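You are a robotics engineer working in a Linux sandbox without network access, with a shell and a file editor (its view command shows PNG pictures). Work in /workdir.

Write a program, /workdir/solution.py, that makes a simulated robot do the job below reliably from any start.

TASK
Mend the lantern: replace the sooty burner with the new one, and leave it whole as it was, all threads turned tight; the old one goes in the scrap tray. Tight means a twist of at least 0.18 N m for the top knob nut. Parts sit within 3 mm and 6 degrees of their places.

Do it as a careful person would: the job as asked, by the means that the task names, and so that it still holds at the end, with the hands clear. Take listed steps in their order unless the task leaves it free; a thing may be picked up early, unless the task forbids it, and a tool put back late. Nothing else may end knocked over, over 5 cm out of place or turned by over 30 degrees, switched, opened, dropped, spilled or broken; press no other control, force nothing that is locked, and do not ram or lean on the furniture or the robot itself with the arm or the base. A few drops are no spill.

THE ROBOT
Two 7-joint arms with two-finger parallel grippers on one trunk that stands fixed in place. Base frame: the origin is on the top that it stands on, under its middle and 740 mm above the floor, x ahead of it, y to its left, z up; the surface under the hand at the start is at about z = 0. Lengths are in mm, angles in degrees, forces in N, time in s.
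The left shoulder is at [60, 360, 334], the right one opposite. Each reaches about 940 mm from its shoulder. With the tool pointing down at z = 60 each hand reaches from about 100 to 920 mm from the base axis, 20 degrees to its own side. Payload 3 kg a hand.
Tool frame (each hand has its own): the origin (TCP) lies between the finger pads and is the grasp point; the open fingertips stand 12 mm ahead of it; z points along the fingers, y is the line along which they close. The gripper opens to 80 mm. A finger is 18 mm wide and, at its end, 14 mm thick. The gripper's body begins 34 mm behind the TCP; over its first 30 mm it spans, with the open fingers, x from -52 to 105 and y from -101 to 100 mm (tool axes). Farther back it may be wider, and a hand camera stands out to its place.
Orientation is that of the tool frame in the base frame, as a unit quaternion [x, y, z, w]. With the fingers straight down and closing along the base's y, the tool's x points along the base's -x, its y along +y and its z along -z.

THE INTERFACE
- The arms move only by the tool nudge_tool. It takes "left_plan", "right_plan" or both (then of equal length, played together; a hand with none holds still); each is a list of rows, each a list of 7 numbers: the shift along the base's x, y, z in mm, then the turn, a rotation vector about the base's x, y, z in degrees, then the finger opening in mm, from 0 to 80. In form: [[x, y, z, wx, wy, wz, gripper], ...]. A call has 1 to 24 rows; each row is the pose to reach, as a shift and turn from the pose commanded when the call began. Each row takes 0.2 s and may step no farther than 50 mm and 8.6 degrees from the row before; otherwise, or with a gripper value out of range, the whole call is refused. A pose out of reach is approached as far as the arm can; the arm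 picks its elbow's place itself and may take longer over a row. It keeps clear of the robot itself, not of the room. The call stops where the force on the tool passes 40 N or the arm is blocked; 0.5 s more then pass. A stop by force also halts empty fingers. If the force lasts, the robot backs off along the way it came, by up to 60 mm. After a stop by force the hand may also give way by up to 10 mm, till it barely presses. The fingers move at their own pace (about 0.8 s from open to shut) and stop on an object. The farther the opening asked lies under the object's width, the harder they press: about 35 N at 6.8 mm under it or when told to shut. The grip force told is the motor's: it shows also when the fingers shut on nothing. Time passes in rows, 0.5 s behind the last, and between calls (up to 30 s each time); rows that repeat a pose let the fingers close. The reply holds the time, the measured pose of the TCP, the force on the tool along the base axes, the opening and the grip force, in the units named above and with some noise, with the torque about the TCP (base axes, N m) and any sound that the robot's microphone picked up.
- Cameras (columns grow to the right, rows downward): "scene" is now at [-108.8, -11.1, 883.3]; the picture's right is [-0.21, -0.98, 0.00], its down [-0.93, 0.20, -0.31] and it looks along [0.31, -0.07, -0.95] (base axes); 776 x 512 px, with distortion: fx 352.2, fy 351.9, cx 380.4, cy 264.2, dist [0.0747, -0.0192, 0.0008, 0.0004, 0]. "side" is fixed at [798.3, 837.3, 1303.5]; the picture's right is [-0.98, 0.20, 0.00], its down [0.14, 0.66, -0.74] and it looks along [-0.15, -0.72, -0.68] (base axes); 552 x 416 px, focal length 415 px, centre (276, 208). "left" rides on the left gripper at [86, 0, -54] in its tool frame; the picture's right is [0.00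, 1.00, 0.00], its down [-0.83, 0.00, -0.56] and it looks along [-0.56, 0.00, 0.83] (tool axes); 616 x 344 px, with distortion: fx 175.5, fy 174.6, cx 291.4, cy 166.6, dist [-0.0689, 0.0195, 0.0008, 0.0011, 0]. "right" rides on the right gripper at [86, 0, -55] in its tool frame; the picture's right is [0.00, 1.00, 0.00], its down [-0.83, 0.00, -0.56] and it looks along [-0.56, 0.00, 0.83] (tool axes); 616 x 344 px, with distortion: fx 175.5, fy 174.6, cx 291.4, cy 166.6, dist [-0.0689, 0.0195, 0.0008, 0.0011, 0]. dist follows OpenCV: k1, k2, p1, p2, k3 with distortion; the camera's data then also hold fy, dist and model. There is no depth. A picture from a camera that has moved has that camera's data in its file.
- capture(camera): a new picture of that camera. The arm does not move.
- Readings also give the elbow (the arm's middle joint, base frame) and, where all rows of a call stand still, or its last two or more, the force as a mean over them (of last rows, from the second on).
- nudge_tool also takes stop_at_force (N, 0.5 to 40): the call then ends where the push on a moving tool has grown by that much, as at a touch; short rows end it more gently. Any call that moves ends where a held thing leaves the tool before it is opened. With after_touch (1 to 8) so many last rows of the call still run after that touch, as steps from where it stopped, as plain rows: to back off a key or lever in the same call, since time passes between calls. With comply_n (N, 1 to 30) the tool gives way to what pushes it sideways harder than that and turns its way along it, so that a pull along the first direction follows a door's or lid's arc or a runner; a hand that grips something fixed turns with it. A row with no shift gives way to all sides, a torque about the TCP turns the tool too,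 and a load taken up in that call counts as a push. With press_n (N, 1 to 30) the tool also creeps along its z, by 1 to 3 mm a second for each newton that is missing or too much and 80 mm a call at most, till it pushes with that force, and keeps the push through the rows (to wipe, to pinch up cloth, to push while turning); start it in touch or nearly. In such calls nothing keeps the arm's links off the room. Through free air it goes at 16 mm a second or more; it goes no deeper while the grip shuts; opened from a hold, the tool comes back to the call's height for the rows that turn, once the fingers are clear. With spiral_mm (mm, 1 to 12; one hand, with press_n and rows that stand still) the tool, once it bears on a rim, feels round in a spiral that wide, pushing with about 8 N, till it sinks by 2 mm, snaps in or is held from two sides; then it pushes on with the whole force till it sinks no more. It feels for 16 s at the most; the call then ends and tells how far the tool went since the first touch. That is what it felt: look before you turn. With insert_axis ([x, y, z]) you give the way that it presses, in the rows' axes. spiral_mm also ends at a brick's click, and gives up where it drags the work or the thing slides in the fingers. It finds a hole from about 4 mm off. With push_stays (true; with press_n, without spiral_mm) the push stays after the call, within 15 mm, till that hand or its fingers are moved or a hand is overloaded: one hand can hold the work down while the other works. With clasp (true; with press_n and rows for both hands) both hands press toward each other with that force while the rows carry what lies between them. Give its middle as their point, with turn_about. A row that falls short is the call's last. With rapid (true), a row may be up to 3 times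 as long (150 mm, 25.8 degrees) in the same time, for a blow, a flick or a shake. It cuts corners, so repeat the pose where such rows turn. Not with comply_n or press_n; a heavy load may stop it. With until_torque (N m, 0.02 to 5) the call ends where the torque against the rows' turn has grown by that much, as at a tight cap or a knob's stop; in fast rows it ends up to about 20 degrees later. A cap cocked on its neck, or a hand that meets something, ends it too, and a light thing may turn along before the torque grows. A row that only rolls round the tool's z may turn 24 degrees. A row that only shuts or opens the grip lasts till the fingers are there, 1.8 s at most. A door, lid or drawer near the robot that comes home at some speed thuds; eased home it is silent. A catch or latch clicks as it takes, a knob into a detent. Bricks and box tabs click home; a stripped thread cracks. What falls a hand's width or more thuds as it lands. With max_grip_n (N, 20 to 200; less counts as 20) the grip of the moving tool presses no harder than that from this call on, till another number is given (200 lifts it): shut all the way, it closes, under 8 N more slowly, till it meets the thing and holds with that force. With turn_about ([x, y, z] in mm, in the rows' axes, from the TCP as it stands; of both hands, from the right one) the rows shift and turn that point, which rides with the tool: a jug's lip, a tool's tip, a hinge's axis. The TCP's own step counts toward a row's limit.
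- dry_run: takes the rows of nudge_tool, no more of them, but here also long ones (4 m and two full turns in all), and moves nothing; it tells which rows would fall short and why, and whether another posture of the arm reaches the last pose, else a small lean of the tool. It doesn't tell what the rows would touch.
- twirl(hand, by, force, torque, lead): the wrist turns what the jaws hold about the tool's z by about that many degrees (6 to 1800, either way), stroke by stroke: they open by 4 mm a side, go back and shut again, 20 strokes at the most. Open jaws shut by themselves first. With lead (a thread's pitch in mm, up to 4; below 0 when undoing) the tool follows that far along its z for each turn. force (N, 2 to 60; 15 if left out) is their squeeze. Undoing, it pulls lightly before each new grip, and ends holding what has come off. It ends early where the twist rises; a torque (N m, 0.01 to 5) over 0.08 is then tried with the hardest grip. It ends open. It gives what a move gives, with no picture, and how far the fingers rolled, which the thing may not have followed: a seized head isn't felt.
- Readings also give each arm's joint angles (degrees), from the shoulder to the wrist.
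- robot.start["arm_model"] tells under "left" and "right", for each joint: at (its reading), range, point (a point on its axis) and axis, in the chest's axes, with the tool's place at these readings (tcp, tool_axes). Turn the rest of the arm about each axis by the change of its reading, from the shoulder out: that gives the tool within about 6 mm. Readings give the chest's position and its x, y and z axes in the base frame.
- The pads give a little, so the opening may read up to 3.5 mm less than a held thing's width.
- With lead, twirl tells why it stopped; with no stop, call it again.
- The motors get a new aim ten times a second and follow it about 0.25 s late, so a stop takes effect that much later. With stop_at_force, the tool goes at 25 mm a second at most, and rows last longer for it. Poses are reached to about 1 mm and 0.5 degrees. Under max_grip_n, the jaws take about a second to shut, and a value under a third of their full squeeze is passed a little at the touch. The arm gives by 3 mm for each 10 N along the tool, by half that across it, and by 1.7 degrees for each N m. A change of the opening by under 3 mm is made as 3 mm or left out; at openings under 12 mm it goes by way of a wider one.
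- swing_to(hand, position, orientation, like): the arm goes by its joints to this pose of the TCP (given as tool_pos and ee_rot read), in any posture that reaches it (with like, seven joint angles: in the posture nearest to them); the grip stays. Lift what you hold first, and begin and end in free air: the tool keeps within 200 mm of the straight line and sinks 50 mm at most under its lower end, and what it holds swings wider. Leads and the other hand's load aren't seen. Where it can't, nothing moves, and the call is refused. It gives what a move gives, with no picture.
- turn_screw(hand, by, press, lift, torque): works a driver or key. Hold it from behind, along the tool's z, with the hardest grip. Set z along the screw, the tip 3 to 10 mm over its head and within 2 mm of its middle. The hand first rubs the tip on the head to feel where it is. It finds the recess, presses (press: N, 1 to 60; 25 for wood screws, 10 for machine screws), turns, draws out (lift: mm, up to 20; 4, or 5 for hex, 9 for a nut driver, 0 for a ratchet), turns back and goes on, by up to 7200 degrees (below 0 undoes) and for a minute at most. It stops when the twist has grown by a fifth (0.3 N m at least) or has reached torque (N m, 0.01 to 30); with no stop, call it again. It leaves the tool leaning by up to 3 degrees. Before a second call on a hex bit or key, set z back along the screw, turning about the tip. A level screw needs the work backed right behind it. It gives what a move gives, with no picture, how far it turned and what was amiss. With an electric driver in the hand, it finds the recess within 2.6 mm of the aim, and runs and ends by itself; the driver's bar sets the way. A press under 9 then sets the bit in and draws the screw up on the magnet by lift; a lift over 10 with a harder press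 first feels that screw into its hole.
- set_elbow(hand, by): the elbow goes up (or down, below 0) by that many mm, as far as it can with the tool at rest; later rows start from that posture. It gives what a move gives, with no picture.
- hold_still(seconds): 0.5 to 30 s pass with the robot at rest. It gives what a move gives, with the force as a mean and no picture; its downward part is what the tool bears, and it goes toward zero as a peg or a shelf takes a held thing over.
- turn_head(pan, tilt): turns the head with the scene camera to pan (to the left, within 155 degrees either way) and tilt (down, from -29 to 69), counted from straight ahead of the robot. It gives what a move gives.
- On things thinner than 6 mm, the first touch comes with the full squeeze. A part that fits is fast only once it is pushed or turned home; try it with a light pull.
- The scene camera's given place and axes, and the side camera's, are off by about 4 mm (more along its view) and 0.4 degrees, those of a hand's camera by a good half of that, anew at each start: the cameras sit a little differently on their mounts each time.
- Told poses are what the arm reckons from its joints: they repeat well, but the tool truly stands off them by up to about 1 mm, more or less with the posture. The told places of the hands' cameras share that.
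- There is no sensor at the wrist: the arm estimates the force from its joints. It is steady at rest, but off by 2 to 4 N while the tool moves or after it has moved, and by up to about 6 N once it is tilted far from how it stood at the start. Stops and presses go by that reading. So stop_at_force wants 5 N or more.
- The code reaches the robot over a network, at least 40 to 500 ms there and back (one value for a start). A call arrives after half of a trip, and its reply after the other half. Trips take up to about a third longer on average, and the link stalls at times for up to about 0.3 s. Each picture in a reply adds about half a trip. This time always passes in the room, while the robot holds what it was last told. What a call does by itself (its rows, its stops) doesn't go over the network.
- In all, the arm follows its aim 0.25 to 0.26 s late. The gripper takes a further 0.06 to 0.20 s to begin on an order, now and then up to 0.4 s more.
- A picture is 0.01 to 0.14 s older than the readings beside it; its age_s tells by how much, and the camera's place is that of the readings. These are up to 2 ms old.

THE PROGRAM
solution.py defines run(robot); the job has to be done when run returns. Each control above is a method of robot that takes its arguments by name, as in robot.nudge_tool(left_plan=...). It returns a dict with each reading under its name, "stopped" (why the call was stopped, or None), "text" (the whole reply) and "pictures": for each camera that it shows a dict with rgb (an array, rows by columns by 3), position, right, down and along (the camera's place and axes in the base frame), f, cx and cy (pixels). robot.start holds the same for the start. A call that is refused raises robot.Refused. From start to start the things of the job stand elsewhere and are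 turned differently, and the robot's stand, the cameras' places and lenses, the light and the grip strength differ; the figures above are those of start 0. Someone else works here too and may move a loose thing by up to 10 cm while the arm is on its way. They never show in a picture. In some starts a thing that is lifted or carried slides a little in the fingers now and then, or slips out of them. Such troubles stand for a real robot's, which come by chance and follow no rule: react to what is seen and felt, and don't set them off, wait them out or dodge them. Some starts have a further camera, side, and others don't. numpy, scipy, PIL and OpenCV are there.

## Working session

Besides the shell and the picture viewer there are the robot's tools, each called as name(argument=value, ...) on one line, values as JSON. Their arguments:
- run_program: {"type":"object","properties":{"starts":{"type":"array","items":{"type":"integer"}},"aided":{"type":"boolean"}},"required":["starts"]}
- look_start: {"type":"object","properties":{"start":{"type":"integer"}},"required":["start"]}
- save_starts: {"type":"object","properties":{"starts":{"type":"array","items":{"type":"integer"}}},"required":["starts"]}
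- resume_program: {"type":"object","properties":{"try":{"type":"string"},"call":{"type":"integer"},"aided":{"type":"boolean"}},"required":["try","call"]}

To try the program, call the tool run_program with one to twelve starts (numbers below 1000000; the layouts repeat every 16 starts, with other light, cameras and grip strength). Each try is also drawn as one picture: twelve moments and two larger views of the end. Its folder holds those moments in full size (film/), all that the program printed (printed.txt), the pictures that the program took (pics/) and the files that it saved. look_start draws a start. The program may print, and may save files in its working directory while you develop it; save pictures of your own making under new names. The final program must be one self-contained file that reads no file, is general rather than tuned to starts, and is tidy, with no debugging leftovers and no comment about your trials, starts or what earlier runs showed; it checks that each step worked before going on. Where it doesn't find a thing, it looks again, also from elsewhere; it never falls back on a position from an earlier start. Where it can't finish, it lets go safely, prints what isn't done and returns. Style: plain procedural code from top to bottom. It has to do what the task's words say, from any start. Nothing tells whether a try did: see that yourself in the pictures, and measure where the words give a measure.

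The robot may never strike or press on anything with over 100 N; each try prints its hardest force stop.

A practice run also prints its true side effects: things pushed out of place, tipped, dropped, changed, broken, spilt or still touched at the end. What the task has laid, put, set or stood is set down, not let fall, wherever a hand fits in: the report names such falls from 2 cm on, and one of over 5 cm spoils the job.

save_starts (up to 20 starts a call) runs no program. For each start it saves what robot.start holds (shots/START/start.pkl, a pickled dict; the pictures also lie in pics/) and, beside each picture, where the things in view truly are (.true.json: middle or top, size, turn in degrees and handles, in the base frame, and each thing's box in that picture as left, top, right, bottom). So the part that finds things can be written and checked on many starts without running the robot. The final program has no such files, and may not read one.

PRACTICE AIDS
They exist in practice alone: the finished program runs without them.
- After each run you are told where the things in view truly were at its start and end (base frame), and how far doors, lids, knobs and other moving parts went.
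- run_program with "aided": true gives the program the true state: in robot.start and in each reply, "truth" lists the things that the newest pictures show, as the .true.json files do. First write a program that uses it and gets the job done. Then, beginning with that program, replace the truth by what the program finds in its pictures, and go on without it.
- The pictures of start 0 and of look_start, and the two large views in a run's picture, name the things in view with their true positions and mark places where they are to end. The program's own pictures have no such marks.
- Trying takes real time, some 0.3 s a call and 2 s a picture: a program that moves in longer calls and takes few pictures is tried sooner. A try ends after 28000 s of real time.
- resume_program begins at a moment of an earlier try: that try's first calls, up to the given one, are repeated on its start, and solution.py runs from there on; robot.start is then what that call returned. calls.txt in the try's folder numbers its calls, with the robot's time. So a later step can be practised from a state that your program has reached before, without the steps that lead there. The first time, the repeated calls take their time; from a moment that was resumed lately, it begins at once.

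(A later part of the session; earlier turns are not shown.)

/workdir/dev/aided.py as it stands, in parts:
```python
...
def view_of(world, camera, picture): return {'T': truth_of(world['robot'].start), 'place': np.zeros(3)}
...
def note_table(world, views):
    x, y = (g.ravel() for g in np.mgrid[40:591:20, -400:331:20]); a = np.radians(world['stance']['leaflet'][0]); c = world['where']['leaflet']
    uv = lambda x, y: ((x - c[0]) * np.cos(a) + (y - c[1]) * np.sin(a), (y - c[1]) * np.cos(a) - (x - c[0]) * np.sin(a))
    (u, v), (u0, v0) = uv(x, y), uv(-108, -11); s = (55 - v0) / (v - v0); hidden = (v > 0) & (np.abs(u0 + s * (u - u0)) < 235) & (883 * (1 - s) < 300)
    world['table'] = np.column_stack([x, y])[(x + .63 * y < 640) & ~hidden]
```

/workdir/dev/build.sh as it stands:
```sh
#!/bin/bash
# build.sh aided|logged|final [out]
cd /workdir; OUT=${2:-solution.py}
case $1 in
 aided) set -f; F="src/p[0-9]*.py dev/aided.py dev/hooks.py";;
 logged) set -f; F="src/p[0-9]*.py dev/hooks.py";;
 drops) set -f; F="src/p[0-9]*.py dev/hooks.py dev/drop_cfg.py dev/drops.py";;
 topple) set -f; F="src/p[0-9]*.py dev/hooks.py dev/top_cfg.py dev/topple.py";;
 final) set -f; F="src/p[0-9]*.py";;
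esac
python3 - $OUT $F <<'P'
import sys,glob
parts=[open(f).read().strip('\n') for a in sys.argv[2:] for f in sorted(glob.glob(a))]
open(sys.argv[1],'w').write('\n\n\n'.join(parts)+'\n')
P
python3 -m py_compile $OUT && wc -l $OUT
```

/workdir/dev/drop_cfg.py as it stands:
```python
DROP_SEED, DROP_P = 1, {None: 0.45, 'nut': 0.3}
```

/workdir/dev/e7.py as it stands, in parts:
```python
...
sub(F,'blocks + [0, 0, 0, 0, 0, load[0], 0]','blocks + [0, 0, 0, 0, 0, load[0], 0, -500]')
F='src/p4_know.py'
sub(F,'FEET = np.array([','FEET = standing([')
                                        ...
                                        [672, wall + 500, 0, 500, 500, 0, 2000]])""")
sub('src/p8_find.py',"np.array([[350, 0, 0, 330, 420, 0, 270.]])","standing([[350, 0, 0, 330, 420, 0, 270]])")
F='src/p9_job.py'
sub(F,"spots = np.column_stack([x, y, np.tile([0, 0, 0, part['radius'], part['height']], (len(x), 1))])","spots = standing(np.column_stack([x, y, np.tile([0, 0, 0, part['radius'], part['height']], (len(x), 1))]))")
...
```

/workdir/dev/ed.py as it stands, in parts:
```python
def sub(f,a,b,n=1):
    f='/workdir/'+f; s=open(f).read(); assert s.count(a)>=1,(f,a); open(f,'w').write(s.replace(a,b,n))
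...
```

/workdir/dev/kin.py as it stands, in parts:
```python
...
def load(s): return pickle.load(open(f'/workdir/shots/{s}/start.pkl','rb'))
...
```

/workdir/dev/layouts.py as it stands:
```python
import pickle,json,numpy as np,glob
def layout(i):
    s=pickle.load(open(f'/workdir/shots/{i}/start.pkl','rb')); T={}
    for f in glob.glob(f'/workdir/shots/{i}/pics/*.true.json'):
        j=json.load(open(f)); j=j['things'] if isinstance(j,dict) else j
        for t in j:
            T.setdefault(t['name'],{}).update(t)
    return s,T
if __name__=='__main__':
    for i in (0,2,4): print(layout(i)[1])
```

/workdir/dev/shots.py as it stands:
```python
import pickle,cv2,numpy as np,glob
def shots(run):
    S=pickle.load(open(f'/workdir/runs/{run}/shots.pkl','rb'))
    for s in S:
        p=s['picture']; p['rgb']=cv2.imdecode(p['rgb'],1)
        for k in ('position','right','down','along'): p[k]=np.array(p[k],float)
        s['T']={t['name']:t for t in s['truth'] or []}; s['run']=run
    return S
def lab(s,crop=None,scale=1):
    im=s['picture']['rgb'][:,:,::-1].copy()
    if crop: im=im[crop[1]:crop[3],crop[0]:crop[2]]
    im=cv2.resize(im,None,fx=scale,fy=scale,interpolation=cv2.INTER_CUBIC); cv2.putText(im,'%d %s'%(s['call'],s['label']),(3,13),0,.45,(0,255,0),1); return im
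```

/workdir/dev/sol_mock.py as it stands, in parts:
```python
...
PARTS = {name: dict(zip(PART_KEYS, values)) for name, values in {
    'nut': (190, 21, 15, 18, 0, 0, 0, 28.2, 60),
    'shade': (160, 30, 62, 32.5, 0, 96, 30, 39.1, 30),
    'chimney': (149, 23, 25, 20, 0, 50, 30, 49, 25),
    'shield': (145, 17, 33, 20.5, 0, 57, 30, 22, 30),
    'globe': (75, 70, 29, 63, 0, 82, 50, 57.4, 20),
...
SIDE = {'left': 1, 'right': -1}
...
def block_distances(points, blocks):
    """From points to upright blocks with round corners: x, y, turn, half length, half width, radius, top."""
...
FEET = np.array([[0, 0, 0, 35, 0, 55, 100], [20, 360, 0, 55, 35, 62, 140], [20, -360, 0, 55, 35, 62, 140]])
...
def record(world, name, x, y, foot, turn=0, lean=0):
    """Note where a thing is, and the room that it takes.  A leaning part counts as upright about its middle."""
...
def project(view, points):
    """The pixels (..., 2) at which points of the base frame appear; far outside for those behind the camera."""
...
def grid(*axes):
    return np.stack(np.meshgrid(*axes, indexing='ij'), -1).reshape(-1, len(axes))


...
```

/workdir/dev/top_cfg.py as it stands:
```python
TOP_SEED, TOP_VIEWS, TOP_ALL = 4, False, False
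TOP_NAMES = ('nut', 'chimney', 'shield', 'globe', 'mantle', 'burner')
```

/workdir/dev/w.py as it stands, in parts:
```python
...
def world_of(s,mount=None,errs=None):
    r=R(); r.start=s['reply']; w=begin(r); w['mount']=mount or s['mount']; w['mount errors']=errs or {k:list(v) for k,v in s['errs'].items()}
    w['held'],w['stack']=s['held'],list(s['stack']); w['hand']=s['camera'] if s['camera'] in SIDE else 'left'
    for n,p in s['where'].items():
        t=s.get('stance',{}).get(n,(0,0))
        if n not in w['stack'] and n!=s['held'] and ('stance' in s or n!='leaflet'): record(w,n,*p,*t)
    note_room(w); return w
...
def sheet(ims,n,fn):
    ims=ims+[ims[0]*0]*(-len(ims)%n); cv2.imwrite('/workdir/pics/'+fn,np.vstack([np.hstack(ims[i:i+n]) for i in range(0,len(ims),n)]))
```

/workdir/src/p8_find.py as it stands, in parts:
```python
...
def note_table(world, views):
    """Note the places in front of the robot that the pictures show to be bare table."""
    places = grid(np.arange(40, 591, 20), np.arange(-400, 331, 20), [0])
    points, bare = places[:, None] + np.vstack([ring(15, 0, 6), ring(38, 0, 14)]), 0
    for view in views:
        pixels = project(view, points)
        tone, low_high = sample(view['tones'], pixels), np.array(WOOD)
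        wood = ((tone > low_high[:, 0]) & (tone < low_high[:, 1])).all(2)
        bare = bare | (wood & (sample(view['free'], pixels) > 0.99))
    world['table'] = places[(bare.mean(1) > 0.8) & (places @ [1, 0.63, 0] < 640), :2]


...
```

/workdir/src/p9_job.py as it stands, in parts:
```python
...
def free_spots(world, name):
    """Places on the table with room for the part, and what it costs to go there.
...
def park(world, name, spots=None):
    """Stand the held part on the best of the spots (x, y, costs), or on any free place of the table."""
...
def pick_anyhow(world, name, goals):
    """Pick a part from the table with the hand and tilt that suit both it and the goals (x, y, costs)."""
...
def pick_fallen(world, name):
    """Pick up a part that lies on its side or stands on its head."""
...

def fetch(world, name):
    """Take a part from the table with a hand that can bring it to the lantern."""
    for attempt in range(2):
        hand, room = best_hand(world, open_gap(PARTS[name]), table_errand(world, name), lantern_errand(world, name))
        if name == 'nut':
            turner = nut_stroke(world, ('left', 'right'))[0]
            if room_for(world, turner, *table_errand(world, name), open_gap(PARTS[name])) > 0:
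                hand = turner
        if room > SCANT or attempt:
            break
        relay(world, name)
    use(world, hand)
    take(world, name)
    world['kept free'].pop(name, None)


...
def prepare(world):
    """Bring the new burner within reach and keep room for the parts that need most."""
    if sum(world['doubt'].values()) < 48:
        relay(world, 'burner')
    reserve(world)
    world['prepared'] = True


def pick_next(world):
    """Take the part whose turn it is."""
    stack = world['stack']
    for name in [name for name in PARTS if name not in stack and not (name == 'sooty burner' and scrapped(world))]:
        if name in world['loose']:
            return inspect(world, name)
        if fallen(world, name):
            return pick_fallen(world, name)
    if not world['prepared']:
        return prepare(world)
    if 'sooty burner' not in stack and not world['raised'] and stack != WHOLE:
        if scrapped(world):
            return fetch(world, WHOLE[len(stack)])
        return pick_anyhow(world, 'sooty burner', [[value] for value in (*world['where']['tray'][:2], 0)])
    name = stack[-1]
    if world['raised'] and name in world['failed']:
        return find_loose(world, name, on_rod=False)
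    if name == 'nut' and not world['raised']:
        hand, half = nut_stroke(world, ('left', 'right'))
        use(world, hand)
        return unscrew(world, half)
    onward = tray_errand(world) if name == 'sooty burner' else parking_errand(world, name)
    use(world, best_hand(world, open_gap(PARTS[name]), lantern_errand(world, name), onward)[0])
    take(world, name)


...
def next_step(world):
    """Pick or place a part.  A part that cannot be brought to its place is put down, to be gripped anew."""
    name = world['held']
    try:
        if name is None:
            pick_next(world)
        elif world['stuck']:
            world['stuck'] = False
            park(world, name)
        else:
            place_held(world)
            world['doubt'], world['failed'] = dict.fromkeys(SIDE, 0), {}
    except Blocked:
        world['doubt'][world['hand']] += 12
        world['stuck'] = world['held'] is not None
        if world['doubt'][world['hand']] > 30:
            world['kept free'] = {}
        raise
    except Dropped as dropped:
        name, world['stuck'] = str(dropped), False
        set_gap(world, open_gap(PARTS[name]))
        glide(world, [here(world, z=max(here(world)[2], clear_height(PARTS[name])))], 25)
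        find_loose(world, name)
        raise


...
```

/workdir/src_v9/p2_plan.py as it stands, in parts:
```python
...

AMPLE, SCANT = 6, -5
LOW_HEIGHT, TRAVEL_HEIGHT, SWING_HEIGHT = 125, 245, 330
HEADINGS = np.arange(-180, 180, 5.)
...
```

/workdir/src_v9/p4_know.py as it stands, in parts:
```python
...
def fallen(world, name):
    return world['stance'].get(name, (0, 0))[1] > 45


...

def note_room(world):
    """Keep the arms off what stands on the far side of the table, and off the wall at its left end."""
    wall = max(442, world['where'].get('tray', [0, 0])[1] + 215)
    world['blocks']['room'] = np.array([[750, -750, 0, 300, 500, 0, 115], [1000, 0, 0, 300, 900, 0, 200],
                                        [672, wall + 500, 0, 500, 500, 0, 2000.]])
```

View /workdir/pics/a.png

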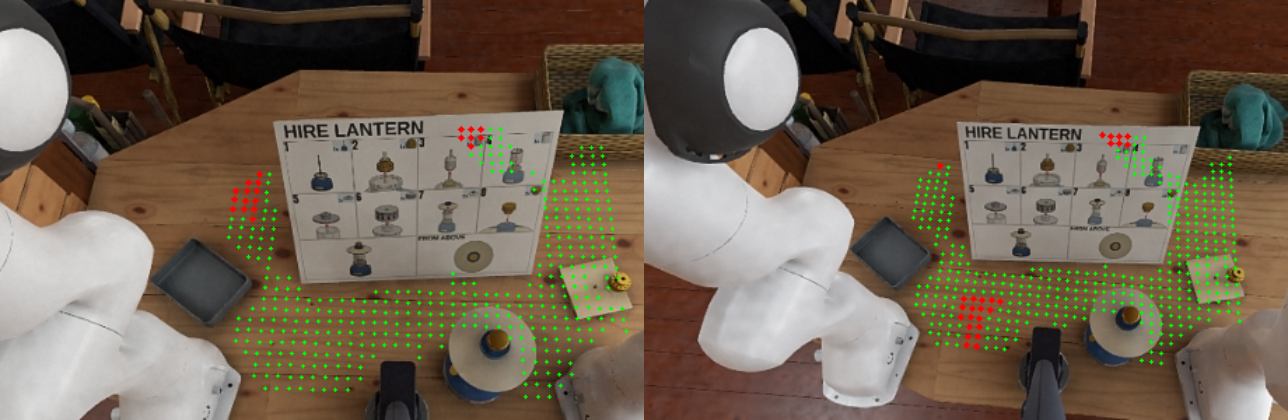

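```bash
cd /workdir/dev; cat > e1.py <<'E'
from ed import *
f='src/p8_find.py'
sub(f,'''    places = grid(np.arange(40, 591, 20), np.arange(-400, 331, 20), [0])
''','''    places = grid(np.arange(40, 591, 20), np.arange(-400, left_end(world) - 90, 20), [0])
    places = places[(places - [0, left_end(world), 0]) @ [1, 0.63, 0] < 362]  # the far left corner is cut off
''')
sub(f,'''places[(bare.mean(1) > 0.8) & (places @ [1, 0.63, 0] < 640), :2]''','''places[bare.mean(1) > 0.8, :2]''')
f='src/p4_know.py'
sub(f,'''def note_room(world):
''','''def left_end(world):
    """How far to the left the table reaches at least."""
    return max(442, world['where'].get('tray', [0, 0])[1] + 215)


def note_room(world):
''')
sub(f,'''    wall = max(442, world['where'].get('tray', [0, 0])[1] + 215)
''','')
sub(f,'[672, wall + 500,','[672, left_end(world) + 500,')
f='src/p9_job.py'
sub(f,'''def fetch(world, name):
    """Take a part from the table with a hand that can bring it to the lantern."""
''','''def make_room(world, name):
    """Each third time that the hands have failed to get at a part, move one of its neighbours away."""
    place, doubt = world['where'][name][:2], sum(world['doubt'].values())
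    apart = {other: np.linalg.norm(world['where'][other][:2] - place) - PARTS[other]['radius'] - PARTS[other]['height']
             for other in WHOLE if other not in [name, *world['stack']] and not fallen(world, other)}
    other = min(apart, key=lambda key: apart[key] + world['dice'].uniform(0, doubt), default=None)
    if doubt and doubt % (3 * DOUBT) == 0 and other and apart[other] < 130:
        x, y, costs = free_spots(world, other)
        spots = x, y, costs + np.maximum(260 - np.hypot(x - place[0], y - place[1]), 0) / 8
        pick_anyhow(world, other, spots)
        park(world, other, spots)
        world['doubt'] = dict.fromkeys(SIDE, 0)


def fetch(world, name):
    """Take a part from the table with a hand that can bring it to the lantern."""
    make_room(world, name)
''')
sub(f,'''        if fallen(world, name):
            return pick_fallen(world, name)
''','''        if fallen(world, name):
            make_room(world, name)
            return pick_fallen(world, name)
''')
sub(f,'''        world['doubt'][world['hand']] += 12
''','''        world['doubt'][world['hand']] += DOUBT
''')
sub(f,'''        if world['doubt'][world['hand']] > 30:
            world['kept free'] = {}
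''','''        if world['doubt'][world['hand']] > DOUBT and world['kept free']:
            world['kept free'].popitem()
''')
sub(f,"sum(world['doubt'].values()) < 48","sum(world['doubt'].values()) < 4 * DOUBT")
sub('src/p2_plan.py','''AMPLE, SCANT = 6, -5
''','''AMPLE, SCANT = 6, -5  # room beyond the safety margins
DOUBT = 12  # how much less room a hand is trusted to have, each time that it has found no way
''')
E
python3 e1.py; cat aided.py; grep -n "table\|def \|argv" mock.py | head -40; for i in 0 1 2 3 4 5 6 7 8 9 10 11 12 13 14 15; do python3 - <<E
import json,glob
T={}
for f in glob.glob('/workdir/shots/$i/**/*.true.json',recursive=True):
    d=json.load(open(f)); d=d if isinstance(d,list) else d.get('things',d)
    for t in d: T[t['name']]=t.get('centre',t.get('top'))
print($i,T.get('scrap tray')[:2],(T.get('washing basket') or [0,0])[:2],end='; ')
E
done
```

```text
# ================================================================ development only: truth in place of vision
TRUE = {'nut': 'top knob nut', 'shade': 'lantern shade', 'chimney': 'slotted chimney', 'shield': 'heat shield', 'globe': 'lantern globe',
        'mantle': 'gauze mantle', 'sooty burner': 'sooty burner', 'burner': 'burner', 'lantern': 'hire lantern tank', 'tray': 'scrap tray',
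        'leaflet': 'lantern leaflet', 'stand': 'spare part stand'}
def truth_of(reply): return {t['name']: t for t in reply.get('truth', [])}
def note_mounts(world): pass
def view_of(world, camera, picture): return {'T': truth_of(world['robot'].start), 'place': np.zeros(3)}
def look(world, camera):
    T = truth_of(world['robot'].capture(camera=camera))
    if world['held'] and camera == world['hand']:
        t = T[TRUE[world['held']]]; world['offset'] = np.array([*t['centre'][:2], t['foot_top_z'][0]]) - tool(world, camera)[0]
    return {'T': T, 'place': np.zeros(3)}
def spot(view, pieces, centre, reach, stances):
    t = view['T'][TRUE[pieces[0][0]]]
    return None, float(np.linalg.norm(np.array(t['centre'][:2]) - centre[:2]) < reach and abs(t['foot_top_z'][0] - pieces[0][1]) < 4)
def sight(world, view, name, centre, reach, fallen=False):
    t = view['T'].get(TRUE[name])
    if t is None: return False
    c = np.array(t.get('centre', t.get('top'))); lean = t.get('tilt', 0) if name in PARTS else 0
    if np.linalg.norm(c[:2] - centre[:2]) > reach or (lean > 45 and not fallen): return False
    record(world, name, c[0], c[1], c[2] - PARTS[name]['height'] / 2 if name in PARTS else 0, t['yaw'], lean); return True
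def best_fit(world, view, name, centre, reach, loose=False):
    t = view['T'][TRUE[name]]; c = np.array(t.get('centre', t.get('top')))
    return np.array([c[0], c[1], c[2] - PARTS[name]['height'] / 2 if name in PARTS else 0, t['yaw'], 0]), float(np.linalg.norm(c[:2] - centre[:2]) < reach)
def note_table(world, views):
    x, y = (g.ravel() for g in np.mgrid[40:591:20, -400:331:20]); a = np.radians(world['stance']['leaflet'][0]); c = world['where']['leaflet']
    uv = lambda x, y: ((x - c[0]) * np.cos(a) + (y - c[1]) * np.sin(a), (y - c[1]) * np.cos(a) - (x - c[0]) * np.sin(a))
    (u, v), (u0, v0) = uv(x, y), uv(-108, -11); s = (55 - v0) / (v - v0); hidden = (v > 0) & (np.abs(u0 + s * (u - u0)) < 235) & (883 * (1 - s) < 300)
    world['table'] = np.column_stack([x, y])[(x + .63 * y < 640) & ~hidden]
5:def SAVE(*a): pass
8:    def __init__(s,i,seed=0):
15:    def fk(s,h):
17:    def truth(s):
21:    def reply(s,stopped=None):
26:    def capture(s,camera): s.t+=.5; return s.reply()
27:    def hold_still(s,seconds): s.t+=seconds; return s.reply()
28:    def dry_run(s,**k): s.t+=.3; return {'text':'ok'}
29:    def check(s,h):
34:    def swing_to(s,hand,position,orientation,like):
40:    def support(s,n,xy):
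44:    def nudge_tool(s,left_plan=None,right_plan=None,**k):
76:    seed=int(sys.argv[1])
77:    for i in map(int,sys.argv[2:]):
0 [184.0, 220.0] [568.0, -575.0]; 1 [229.0, 334.0] [618.0, -425.0]; 2 [250.0, 214.0] [0, 0]; 3 [244.0, 222.0] [618.0, -525.0]; 4 [230.0, 352.0] [618.0, -425.0]; 5 [209.0, 228.0] [0, 0]; 6 [257.0, 272.0] [618.0, -475.0]; 7 [240.0, 319.0] [0, 0]; 8 [244.0, 356.0] [0, 0]; 9 [242.0, 215.0] [618.0, -525.0]; 10 [225.0, 337.0] [0, 0]; 11 [223.0, 245.0] [0, 0]; 12 [233.0, 216.0] [618.0, -575.0]; 13 [263.0, 412.0] [0, 0]; 14 [161.0, 189.0] [568.0, -575.0]; 15 [225.0, 196.0] [568.0, -575.0]; 
```

```bash
cd /workdir/dev; sed -i 's/np.mgrid\[40:591:20, -400:331:20\]/np.mgrid[40:591:20, -400:left_end(world) - 90:20]/; s/(x + .63 \* y < 640)/(x + .63 * (y - left_end(world)) < 362)/' aided.py; cat > u22.py <<'E'
from w import *
ims=[]
for k in range(512,528):
    run=('039' if k<524 else '040')+'_start%d'%k
    S=load(run); sv=[s for s in S if s['call']<25][:2]
    s=[s for s in S if s['label'].startswith('unscrew')][0]; world=world_of(s)
    views=[view_of(world_of(x),x['camera'],x['picture']) for x in sv]; note_table(world,views)
    x,y,c=free_spots(world,'shade')
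    im=sv[0]['picture']['rgb'][:,:,::-1].copy()
    for p in project(views[0],np.column_stack([world['table'],0*world['table'][:,0]])): cv2.circle(im,tuple(p.astype(int).tolist()),1,(0,255,0),-1)
    for p in project(views[0],np.column_stack([x,y,0*x])): cv2.circle(im,tuple(p.astype(int).tolist()),2,(0,0,255),-1)
    ims.append(cv2.resize(im[50:370,90:570],None,fx=.8,fy=.8,interpolation=cv2.INTER_AREA))
sheet(ims,4,'a.png')
E
python3 u22.py
```

```text
(no output)
```

View /workdir/pics/a.png

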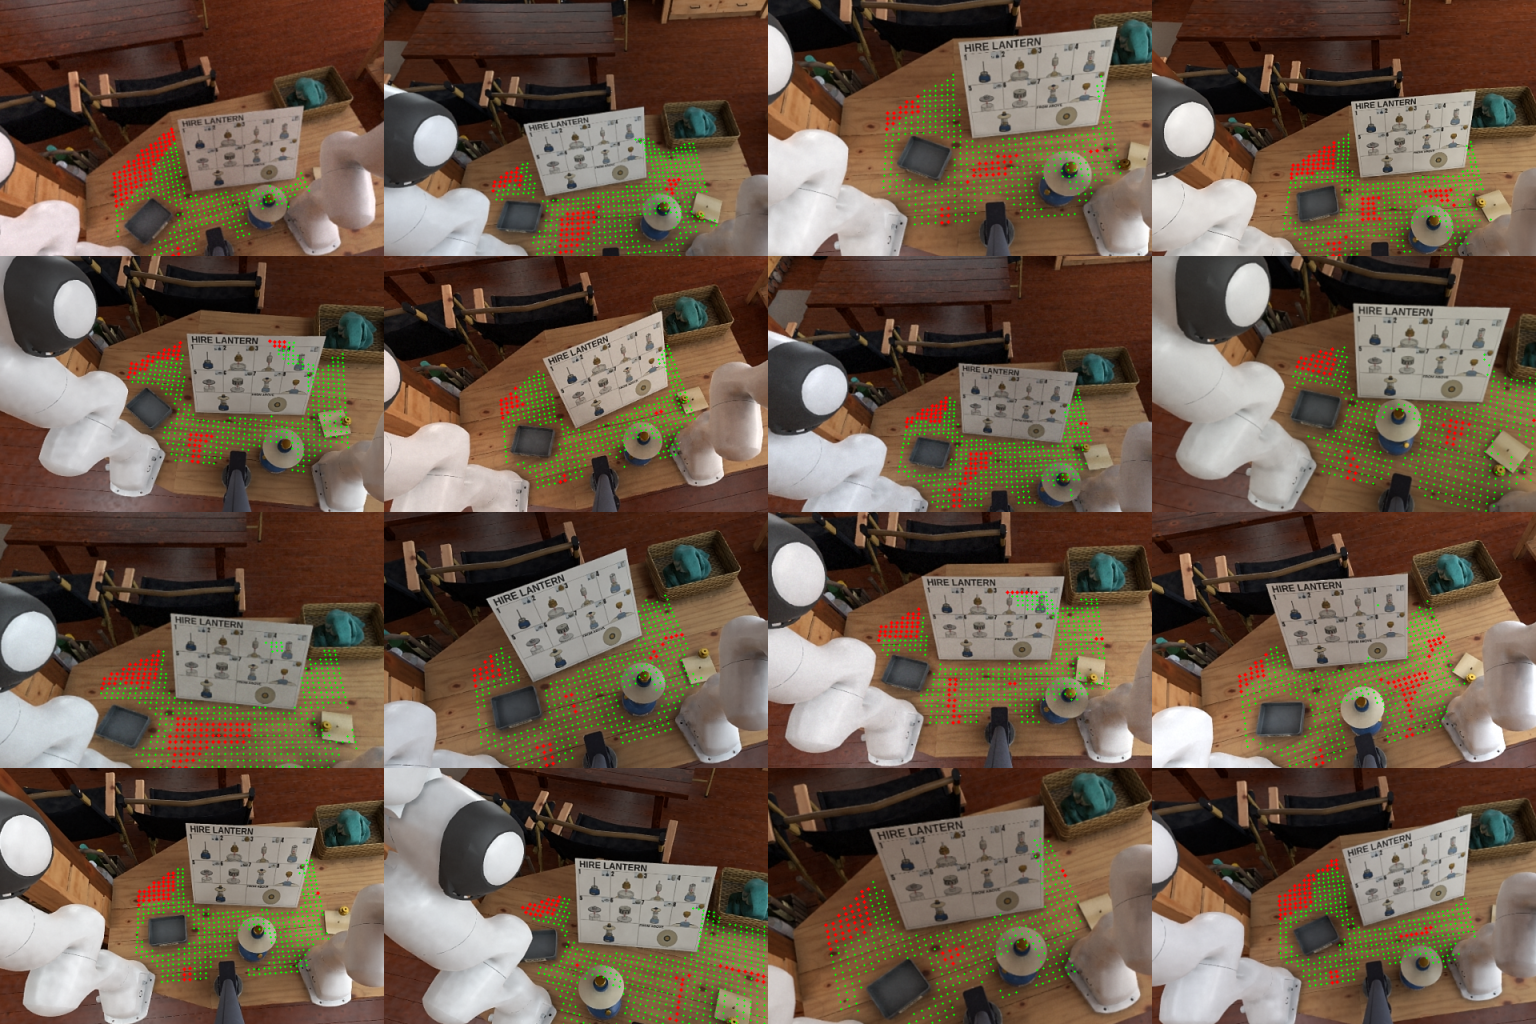

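```bash
cd /workdir; dev/build.sh aided dev/sol_mock.py; cd dev; export OMP_NUM_THREADS=1; (timeout 560 python3 mock.py 2 0 1 2 3 4 5 6 7 > /tmp/ma.txt 2>&1 &  timeout 560 python3 mock.py 2 8 9 10 11 12 13 14 15 > /tmp/mb.txt 2>&1; wait); cat /tmp/ma.txt /tmp/mb.txt | cut -c1-150; sed -n 1,14p mock.py | cut -c1-260; sed -n 74,90p mock.py | cut -c1-260
```

```text
2168 dev/sol_mock.py
0 t 1203 calls 759 swings 63 rests 6 worst (-6, 'stand8:-6', 19) setbacks 0 twist 2208 cpu 34 [] 
1 t 722 calls 411 swings 17 rests 4 worst (-8, 'self8-2:-8', 22) setbacks 0 twist 2208 cpu 25 [] 
2 t 851 calls 499 swings 29 rests 4 worst (-4, 'self8-2:-4', 24) setbacks 0 twist 2210 cpu 27 [] 
3 t 741 calls 423 swings 27 rests 4 worst (-3, 'stand8:-3', 20) setbacks 0 twist 2208 cpu 33 [] 
4 t 800 calls 441 swings 30 rests 6 worst (-2, 'q4:-2', 204) setbacks 0 twist 2208 cpu 29 [] 
5 t 896 calls 473 swings 66 rests 10 worst (2, 'q4:2', 388) setbacks 0 twist 2208 cpu 42 [] 
6 t 894 calls 505 swings 32 rests 4 worst (-1, 'globe8:-1', 247) setbacks 1 twist 2210 cpu 46 [] 
7 t 764 calls 427 swings 30 rests 7 worst (0, 'other8-2:-0', 308) setbacks 0 twist 2208 cpu 35 [] 
8 t 736 calls 419 swings 24 rests 4 worst (-3, 'stand8:-3', 24) setbacks 0 twist 2208 cpu 29 [] 
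9 t 782 calls 434 swings 30 rests 6 worst (4, 'q4:4', 302) setbacks 0 twist 2208 cpu 26 [] 
10 t 1120 calls 721 swings 30 rests 6 worst (-7, 'self8-2:-7', 22) setbacks 0 twist 2208 cpu 27 [] 
11 t 794 calls 478 swings 14 rests 3 worst (-2, 'leaflet5:-2', 19) setbacks 0 twist 2210 cpu 31 [] 
12 t 827 calls 454 swings 47 rests 4 worst (3, 'room4:3', 377) setbacks 0 twist 2208 cpu 37 [] 
13 t 783 calls 432 swings 34 rests 7 worst (1, 'q7:1', 409) setbacks 0 twist 2208 cpu 40 [] 
14 t 802 calls 444 swings 41 rests 6 worst (1, 'other5-3:1', 185) setbacks 0 twist 2208 cpu 34 [] 
15 t 778 calls 436 swings 33 rests 4 worst (-5, 'stand8:-5', 19) setbacks 0 twist 2208 cpu 41 [] 
import sys,io,contextlib,time
exec(open('/workdir/dev/sol_mock.py').read())
from layouts import layout
exec(open('/workdir/dev/why.py').read())
def SAVE(*a): pass
class Mock:
    class Refused(Exception): pass
    def __init__(s,i,seed=0):
        st,T=layout(i); s.T=T; s.q={h:np.array(st[h+'_joint angles'],float) for h in SIDE}; s.t=0; s.gap=dict.fromkeys(SIDE,80.); s.held=None
        s.rng=r=np.random.default_rng(seed+100*i); j=lambda a:r.uniform(-a,a,2) if seed else 0
        s.L=np.array(T['hire lantern tank']['centre'][:2])+j(20); s.P={n:np.array([*s.L,p['seat']],float) for n,p in PARTS.items()}
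        b=T['burner']['centre']; s.P['burner']=np.array([*(b[:2]+np.zeros(2)+j(0)),b[2]-12.]); s.thread=2190.; s.tz=0
        f=T['lantern leaflet']; f['centre']=[*(np.array(f['centre'][:2])+j(15)),133]
        s.aim={h:s.fk(h) for h in SIDE}; s.worst=(99,''); s.swings=0; s.start=dict(s.reply(),pictures={'scene':None})
        return s.reply()
if __name__=='__main__':
    seed=int(sys.argv[1])
    for i in map(int,sys.argv[2:]):
        m=Mock(i,seed); buf=io.StringIO(); t0=time.time()
        with contextlib.redirect_stdout(buf): run(m)
        txt=buf.getvalue(); open(f'/tmp/mock{i}.txt','w').write(txt)
        bad=[l for l in txt.split('\n') if 'Not done' in l or 'Error' in l or 'Stopped' in l]; lastop=[l for l in txt.split('\n') if l.startswith('>')][-1]
        print(i,'t',round(m.t),'calls',LOG['calls'],'swings',m.swings,'rests',txt.count('> rest'),'worst',m.worst,'setbacks',txt.count('SETBACK'),'twist',round(m.thread),'cpu',round(time.time()-t0),bad,lastop if bad else '',flush=True)
```

```bash
cd /workdir/dev; cat > mock2.py <<'E'
"""mock with crowding: after the scrap, parked parts are shoved next to others"""
src=open('/workdir/dev/mock.py').read(); a,b=src.split("if __name__=='__main__':")
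exec(a)
_scrap=scrap
def scrap(world,name):
    _scrap(world,name); m=world['robot'].robot; r=m.rng
    for n in r.choice(WHOLE,3,replace=False):
        for k in range(200):
            a=r.uniform(0,6.28); p=m.P[n]+[*(r.uniform(50,100)*np.array([np.cos(a),np.sin(a)])),0]
            B=np.vstack([v for key,v in world['blocks'].items() if key!=n]+[FEET])
            if block_distances(p[None]*[1,1,0],B).min()>PARTS[n]['radius']+12 and p[0]>0:
                m.P[n]=p; record(world,str(n),*p); print('MOVED',n,p); break
exec("if 1:"+b.replace("'setbacks',","'room',txt.count('> pick_anyhow')-txt.count('> relay'),'setbacks',"))
E
export OMP_NUM_THREADS=1; (timeout 570 python3 mock2.py 3 0 1 2 3 4 5 6 7 > /tmp/ma.txt 2>&1 &  timeout 570 python3 mock2.py 3 8 9 10 11 12 13 14 15 > /tmp/mb.txt 2>&1; wait); cat /tmp/ma.txt /tmp/mb.txt | cut -c1-220
```

```text
0 t 1211 calls 763 swings 63 rests 6 worst (-6, 'stand8:-6', 19) room 0 setbacks 0 twist 2208 cpu 48 [] 
1 t 713 calls 409 swings 16 rests 4 worst (-8, 'self8-2:-8', 22) room 0 setbacks 0 twist 2208 cpu 30 [] 
2 t 977 calls 552 swings 55 rests 4 worst (-4, 'self8-2:-4', 23) room 0 setbacks 0 twist 2210 cpu 56 [] 
3 t 846 calls 473 swings 34 rests 4 worst (-3, 'stand8:-3', 20) room 0 setbacks 0 twist 2208 cpu 52 [] 
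4 t 834 calls 450 swings 46 rests 8 worst (-2, 'q4:-2', 216) room 0 setbacks 0 twist 2208 cpu 36 [] 
5 t 912 calls 485 swings 58 rests 6 worst (-1, 'other8-2:-1', 380) room 0 setbacks 0 twist 2208 cpu 44 [] 
6 t 1105 calls 714 swings 28 rests 6 worst (3, 'other8-1:3', 712) room 0 setbacks 0 twist 2208 cpu 31 [] 
7 t 796 calls 437 swings 39 rests 9 worst (0, 'q4:0', 212) room 0 setbacks 0 twist 2208 cpu 40 [] 
8 t 801 calls 448 swings 27 rests 4 worst (-3, 'stand8:-3', 24) room 0 setbacks 0 twist 2208 cpu 49 [] 
9 t 857 calls 476 swings 36 rests 4 worst (-4, 'lantern5:-4', 249) room 0 setbacks 0 twist 2208 cpu 49 [] 
10 t 1152 calls 739 swings 42 rests 6 worst (-7, 'self8-2:-7', 22) room 0 setbacks 0 twist 2208 cpu 43 [] 
11 t 785 calls 433 swings 35 rests 7 worst (-4, 'other8-2:-4', 234) room 0 setbacks 0 twist 2208 cpu 38 [] 
12 t 835 calls 483 swings 34 rests 5 worst (-7, 'q2:-7', 444) room 0 setbacks 0 twist 2210 cpu 43 [] 
13 t 771 calls 428 swings 33 rests 7 worst (1, 'globe8:1', 226) room 0 setbacks 0 twist 2208 cpu 35 [] 
14 t 557 calls 301 swings 36 rests 20 worst (2, 'lantern8:2', 162) room 0 setbacks 30 twist 0 cpu 104 ['Stopped: there were too many setbacks', 'Not done: the shield is not on the lantern; the chimney is not on the lante
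15 t 849 calls 473 swings 49 rests 4 worst (-5, 'stand8:-5', 19) room 0 setbacks 0 twist 2208 cpu 42 [] 
```

```bash
cd /workdir/dev; grep "MOVED" /tmp/mock14.txt; grep "^> \|SETBACK" /tmp/mock14.txt | tail -112 | head -30 | cut -c1-30 | tr '\n' ';'; echo; grep "SIGHT" /tmp/mock14.txt | cut -c1-70 | awk '{a[$3]=$0} END{for(k in a) print a[k]}'
```

```text
MOVED mantle [ 202.6 -103.6    0. ]
MOVED globe [537.9 264.8   0. ]
MOVED shield [ 186.7 -318.6    0. ]
> take burner;> thread burner;> take mantle;> thread mantle;> take globe;> thread globe;> relay shield;> pick_anyhow shield;SETBACK Blocked('the right arm;> relay shield;> pick_anyhow shield;> rest right;SETBACK Blocked('the left arm ;> relay shield;> pick_anyhow shield;SETBACK Blocked('the left arm ;> relay shield;> pick_anyhow shield;> rest left;SETBACK Blocked('the right arm;> relay shield;> pick_anyhow shield;SETBACK Blocked('the right arm;> relay shield;> pick_anyhow shield;> rest right;SETBACK Blocked('the left arm ;> relay shield;> pick_anyhow shield;SETBACK Blocked('the left arm ;
    SIGHT None lantern reach 18  ok 1.00 [ 103.6 -154.3    0. ] [0. 0.
    SIGHT None stand reach 300  ok 1.00 [ 189. -435.    0.] [-89.   0.
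    SIGHT None chimney reach 18  ok 1.00 [160.  60.   0.] [0. 0.] err 
    SIGHT None nut reach 18  ok 1.00 [240.  40.   0.] [0. 0.] err [0. 
    SIGHT None sooty burner reach 18  ok 1.00 [158.5 187.3   4. ] [0. 
    SIGHT None mantle reach 18  ok 1.00 [ 202.6 -103.6    0. ] [0. 0.]
    SIGHT None shield reach 18  ok 1.00 [ 180. -260.    0.] [0. 0.] er
    SIGHT None leaflet reach 18  ok 1.00 [394.9 -84.9   0. ] [-99.   0
    SIGHT None globe reach 18  ok 1.00 [537.9 264.8   0. ] [0. 0.] err
    SIGHT None burner reach 18  ok 1.00 [259.9 260.7   0. ] [0. 0.] er
    SIGHT None shade reach 18  ok 1.00 [420. 340.   0.] [0. 0.] err [0
    SIGHT None tray reach 18  ok 1.00 [161. 189.   0.] [-71.   0.] err
```

```bash
cd /workdir/dev; cat > mock3.py <<'E'
src=open('/workdir/dev/mock.py').read(); a,b=src.split("if __name__=='__main__':")
exec(a)
_scrap=scrap
def scrap(world,name):
    _scrap(world,name); m=world['robot'].robot; world['kept free']={}
    for n,p in dict(burner=(80,100),mantle=(459,261),globe=(42,179),shield=(420,321),chimney=(141,141),shade=(561,-120),nut=(182,20)).items():
        m.P[n]=np.array([*p,0.]); record(world,n,*p,0)
exec("if 1:"+b.replace("'setbacks',","'room',txt.count('> pick_anyhow')-txt.count('> relay'),'setbacks',"))
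E
OMP_NUM_THREADS=1 timeout 500 python3 mock3.py 0 4 | cut -c1-200;  grep "^> \|SETBACK" /tmp/mock4.txt | grep -v rest | sed -n '/scrap/,$p' | head -50 | cut -c1-26 | tr '\n' ';'
```

```text
4 t 956 calls 510 swings 45 rests 8 worst (-2, 'q4:-2', 236) room 2 setbacks 3 twist 2208 cpu 50 [] 
> scrap sooty burner;> relay burner;> pick_anyhow burner;SETBACK Blocked('the left ;> relay burner;> pick_anyhow burner;SETBACK Blocked('the right;> relay burner;> pick_anyhow burner;SETBACK Blocked('the right;> pick_anyhow globe;> park globe;> relay burner;> pick_anyhow burner;> park burner;> take burner;> thread burner;> take mantle;> thread mantle;> take globe;> thread globe;> take shield;> thread shield;> take chimney;> thread chimney;> take shade;> thread shade;> take nut;> screw_on 87;> seat_nut 87;> finish;
```

```bash
cd /workdir; rm -rf src_v10; cp -r src src_v10; dev/build.sh logged
```

```text
2137 solution.py
```

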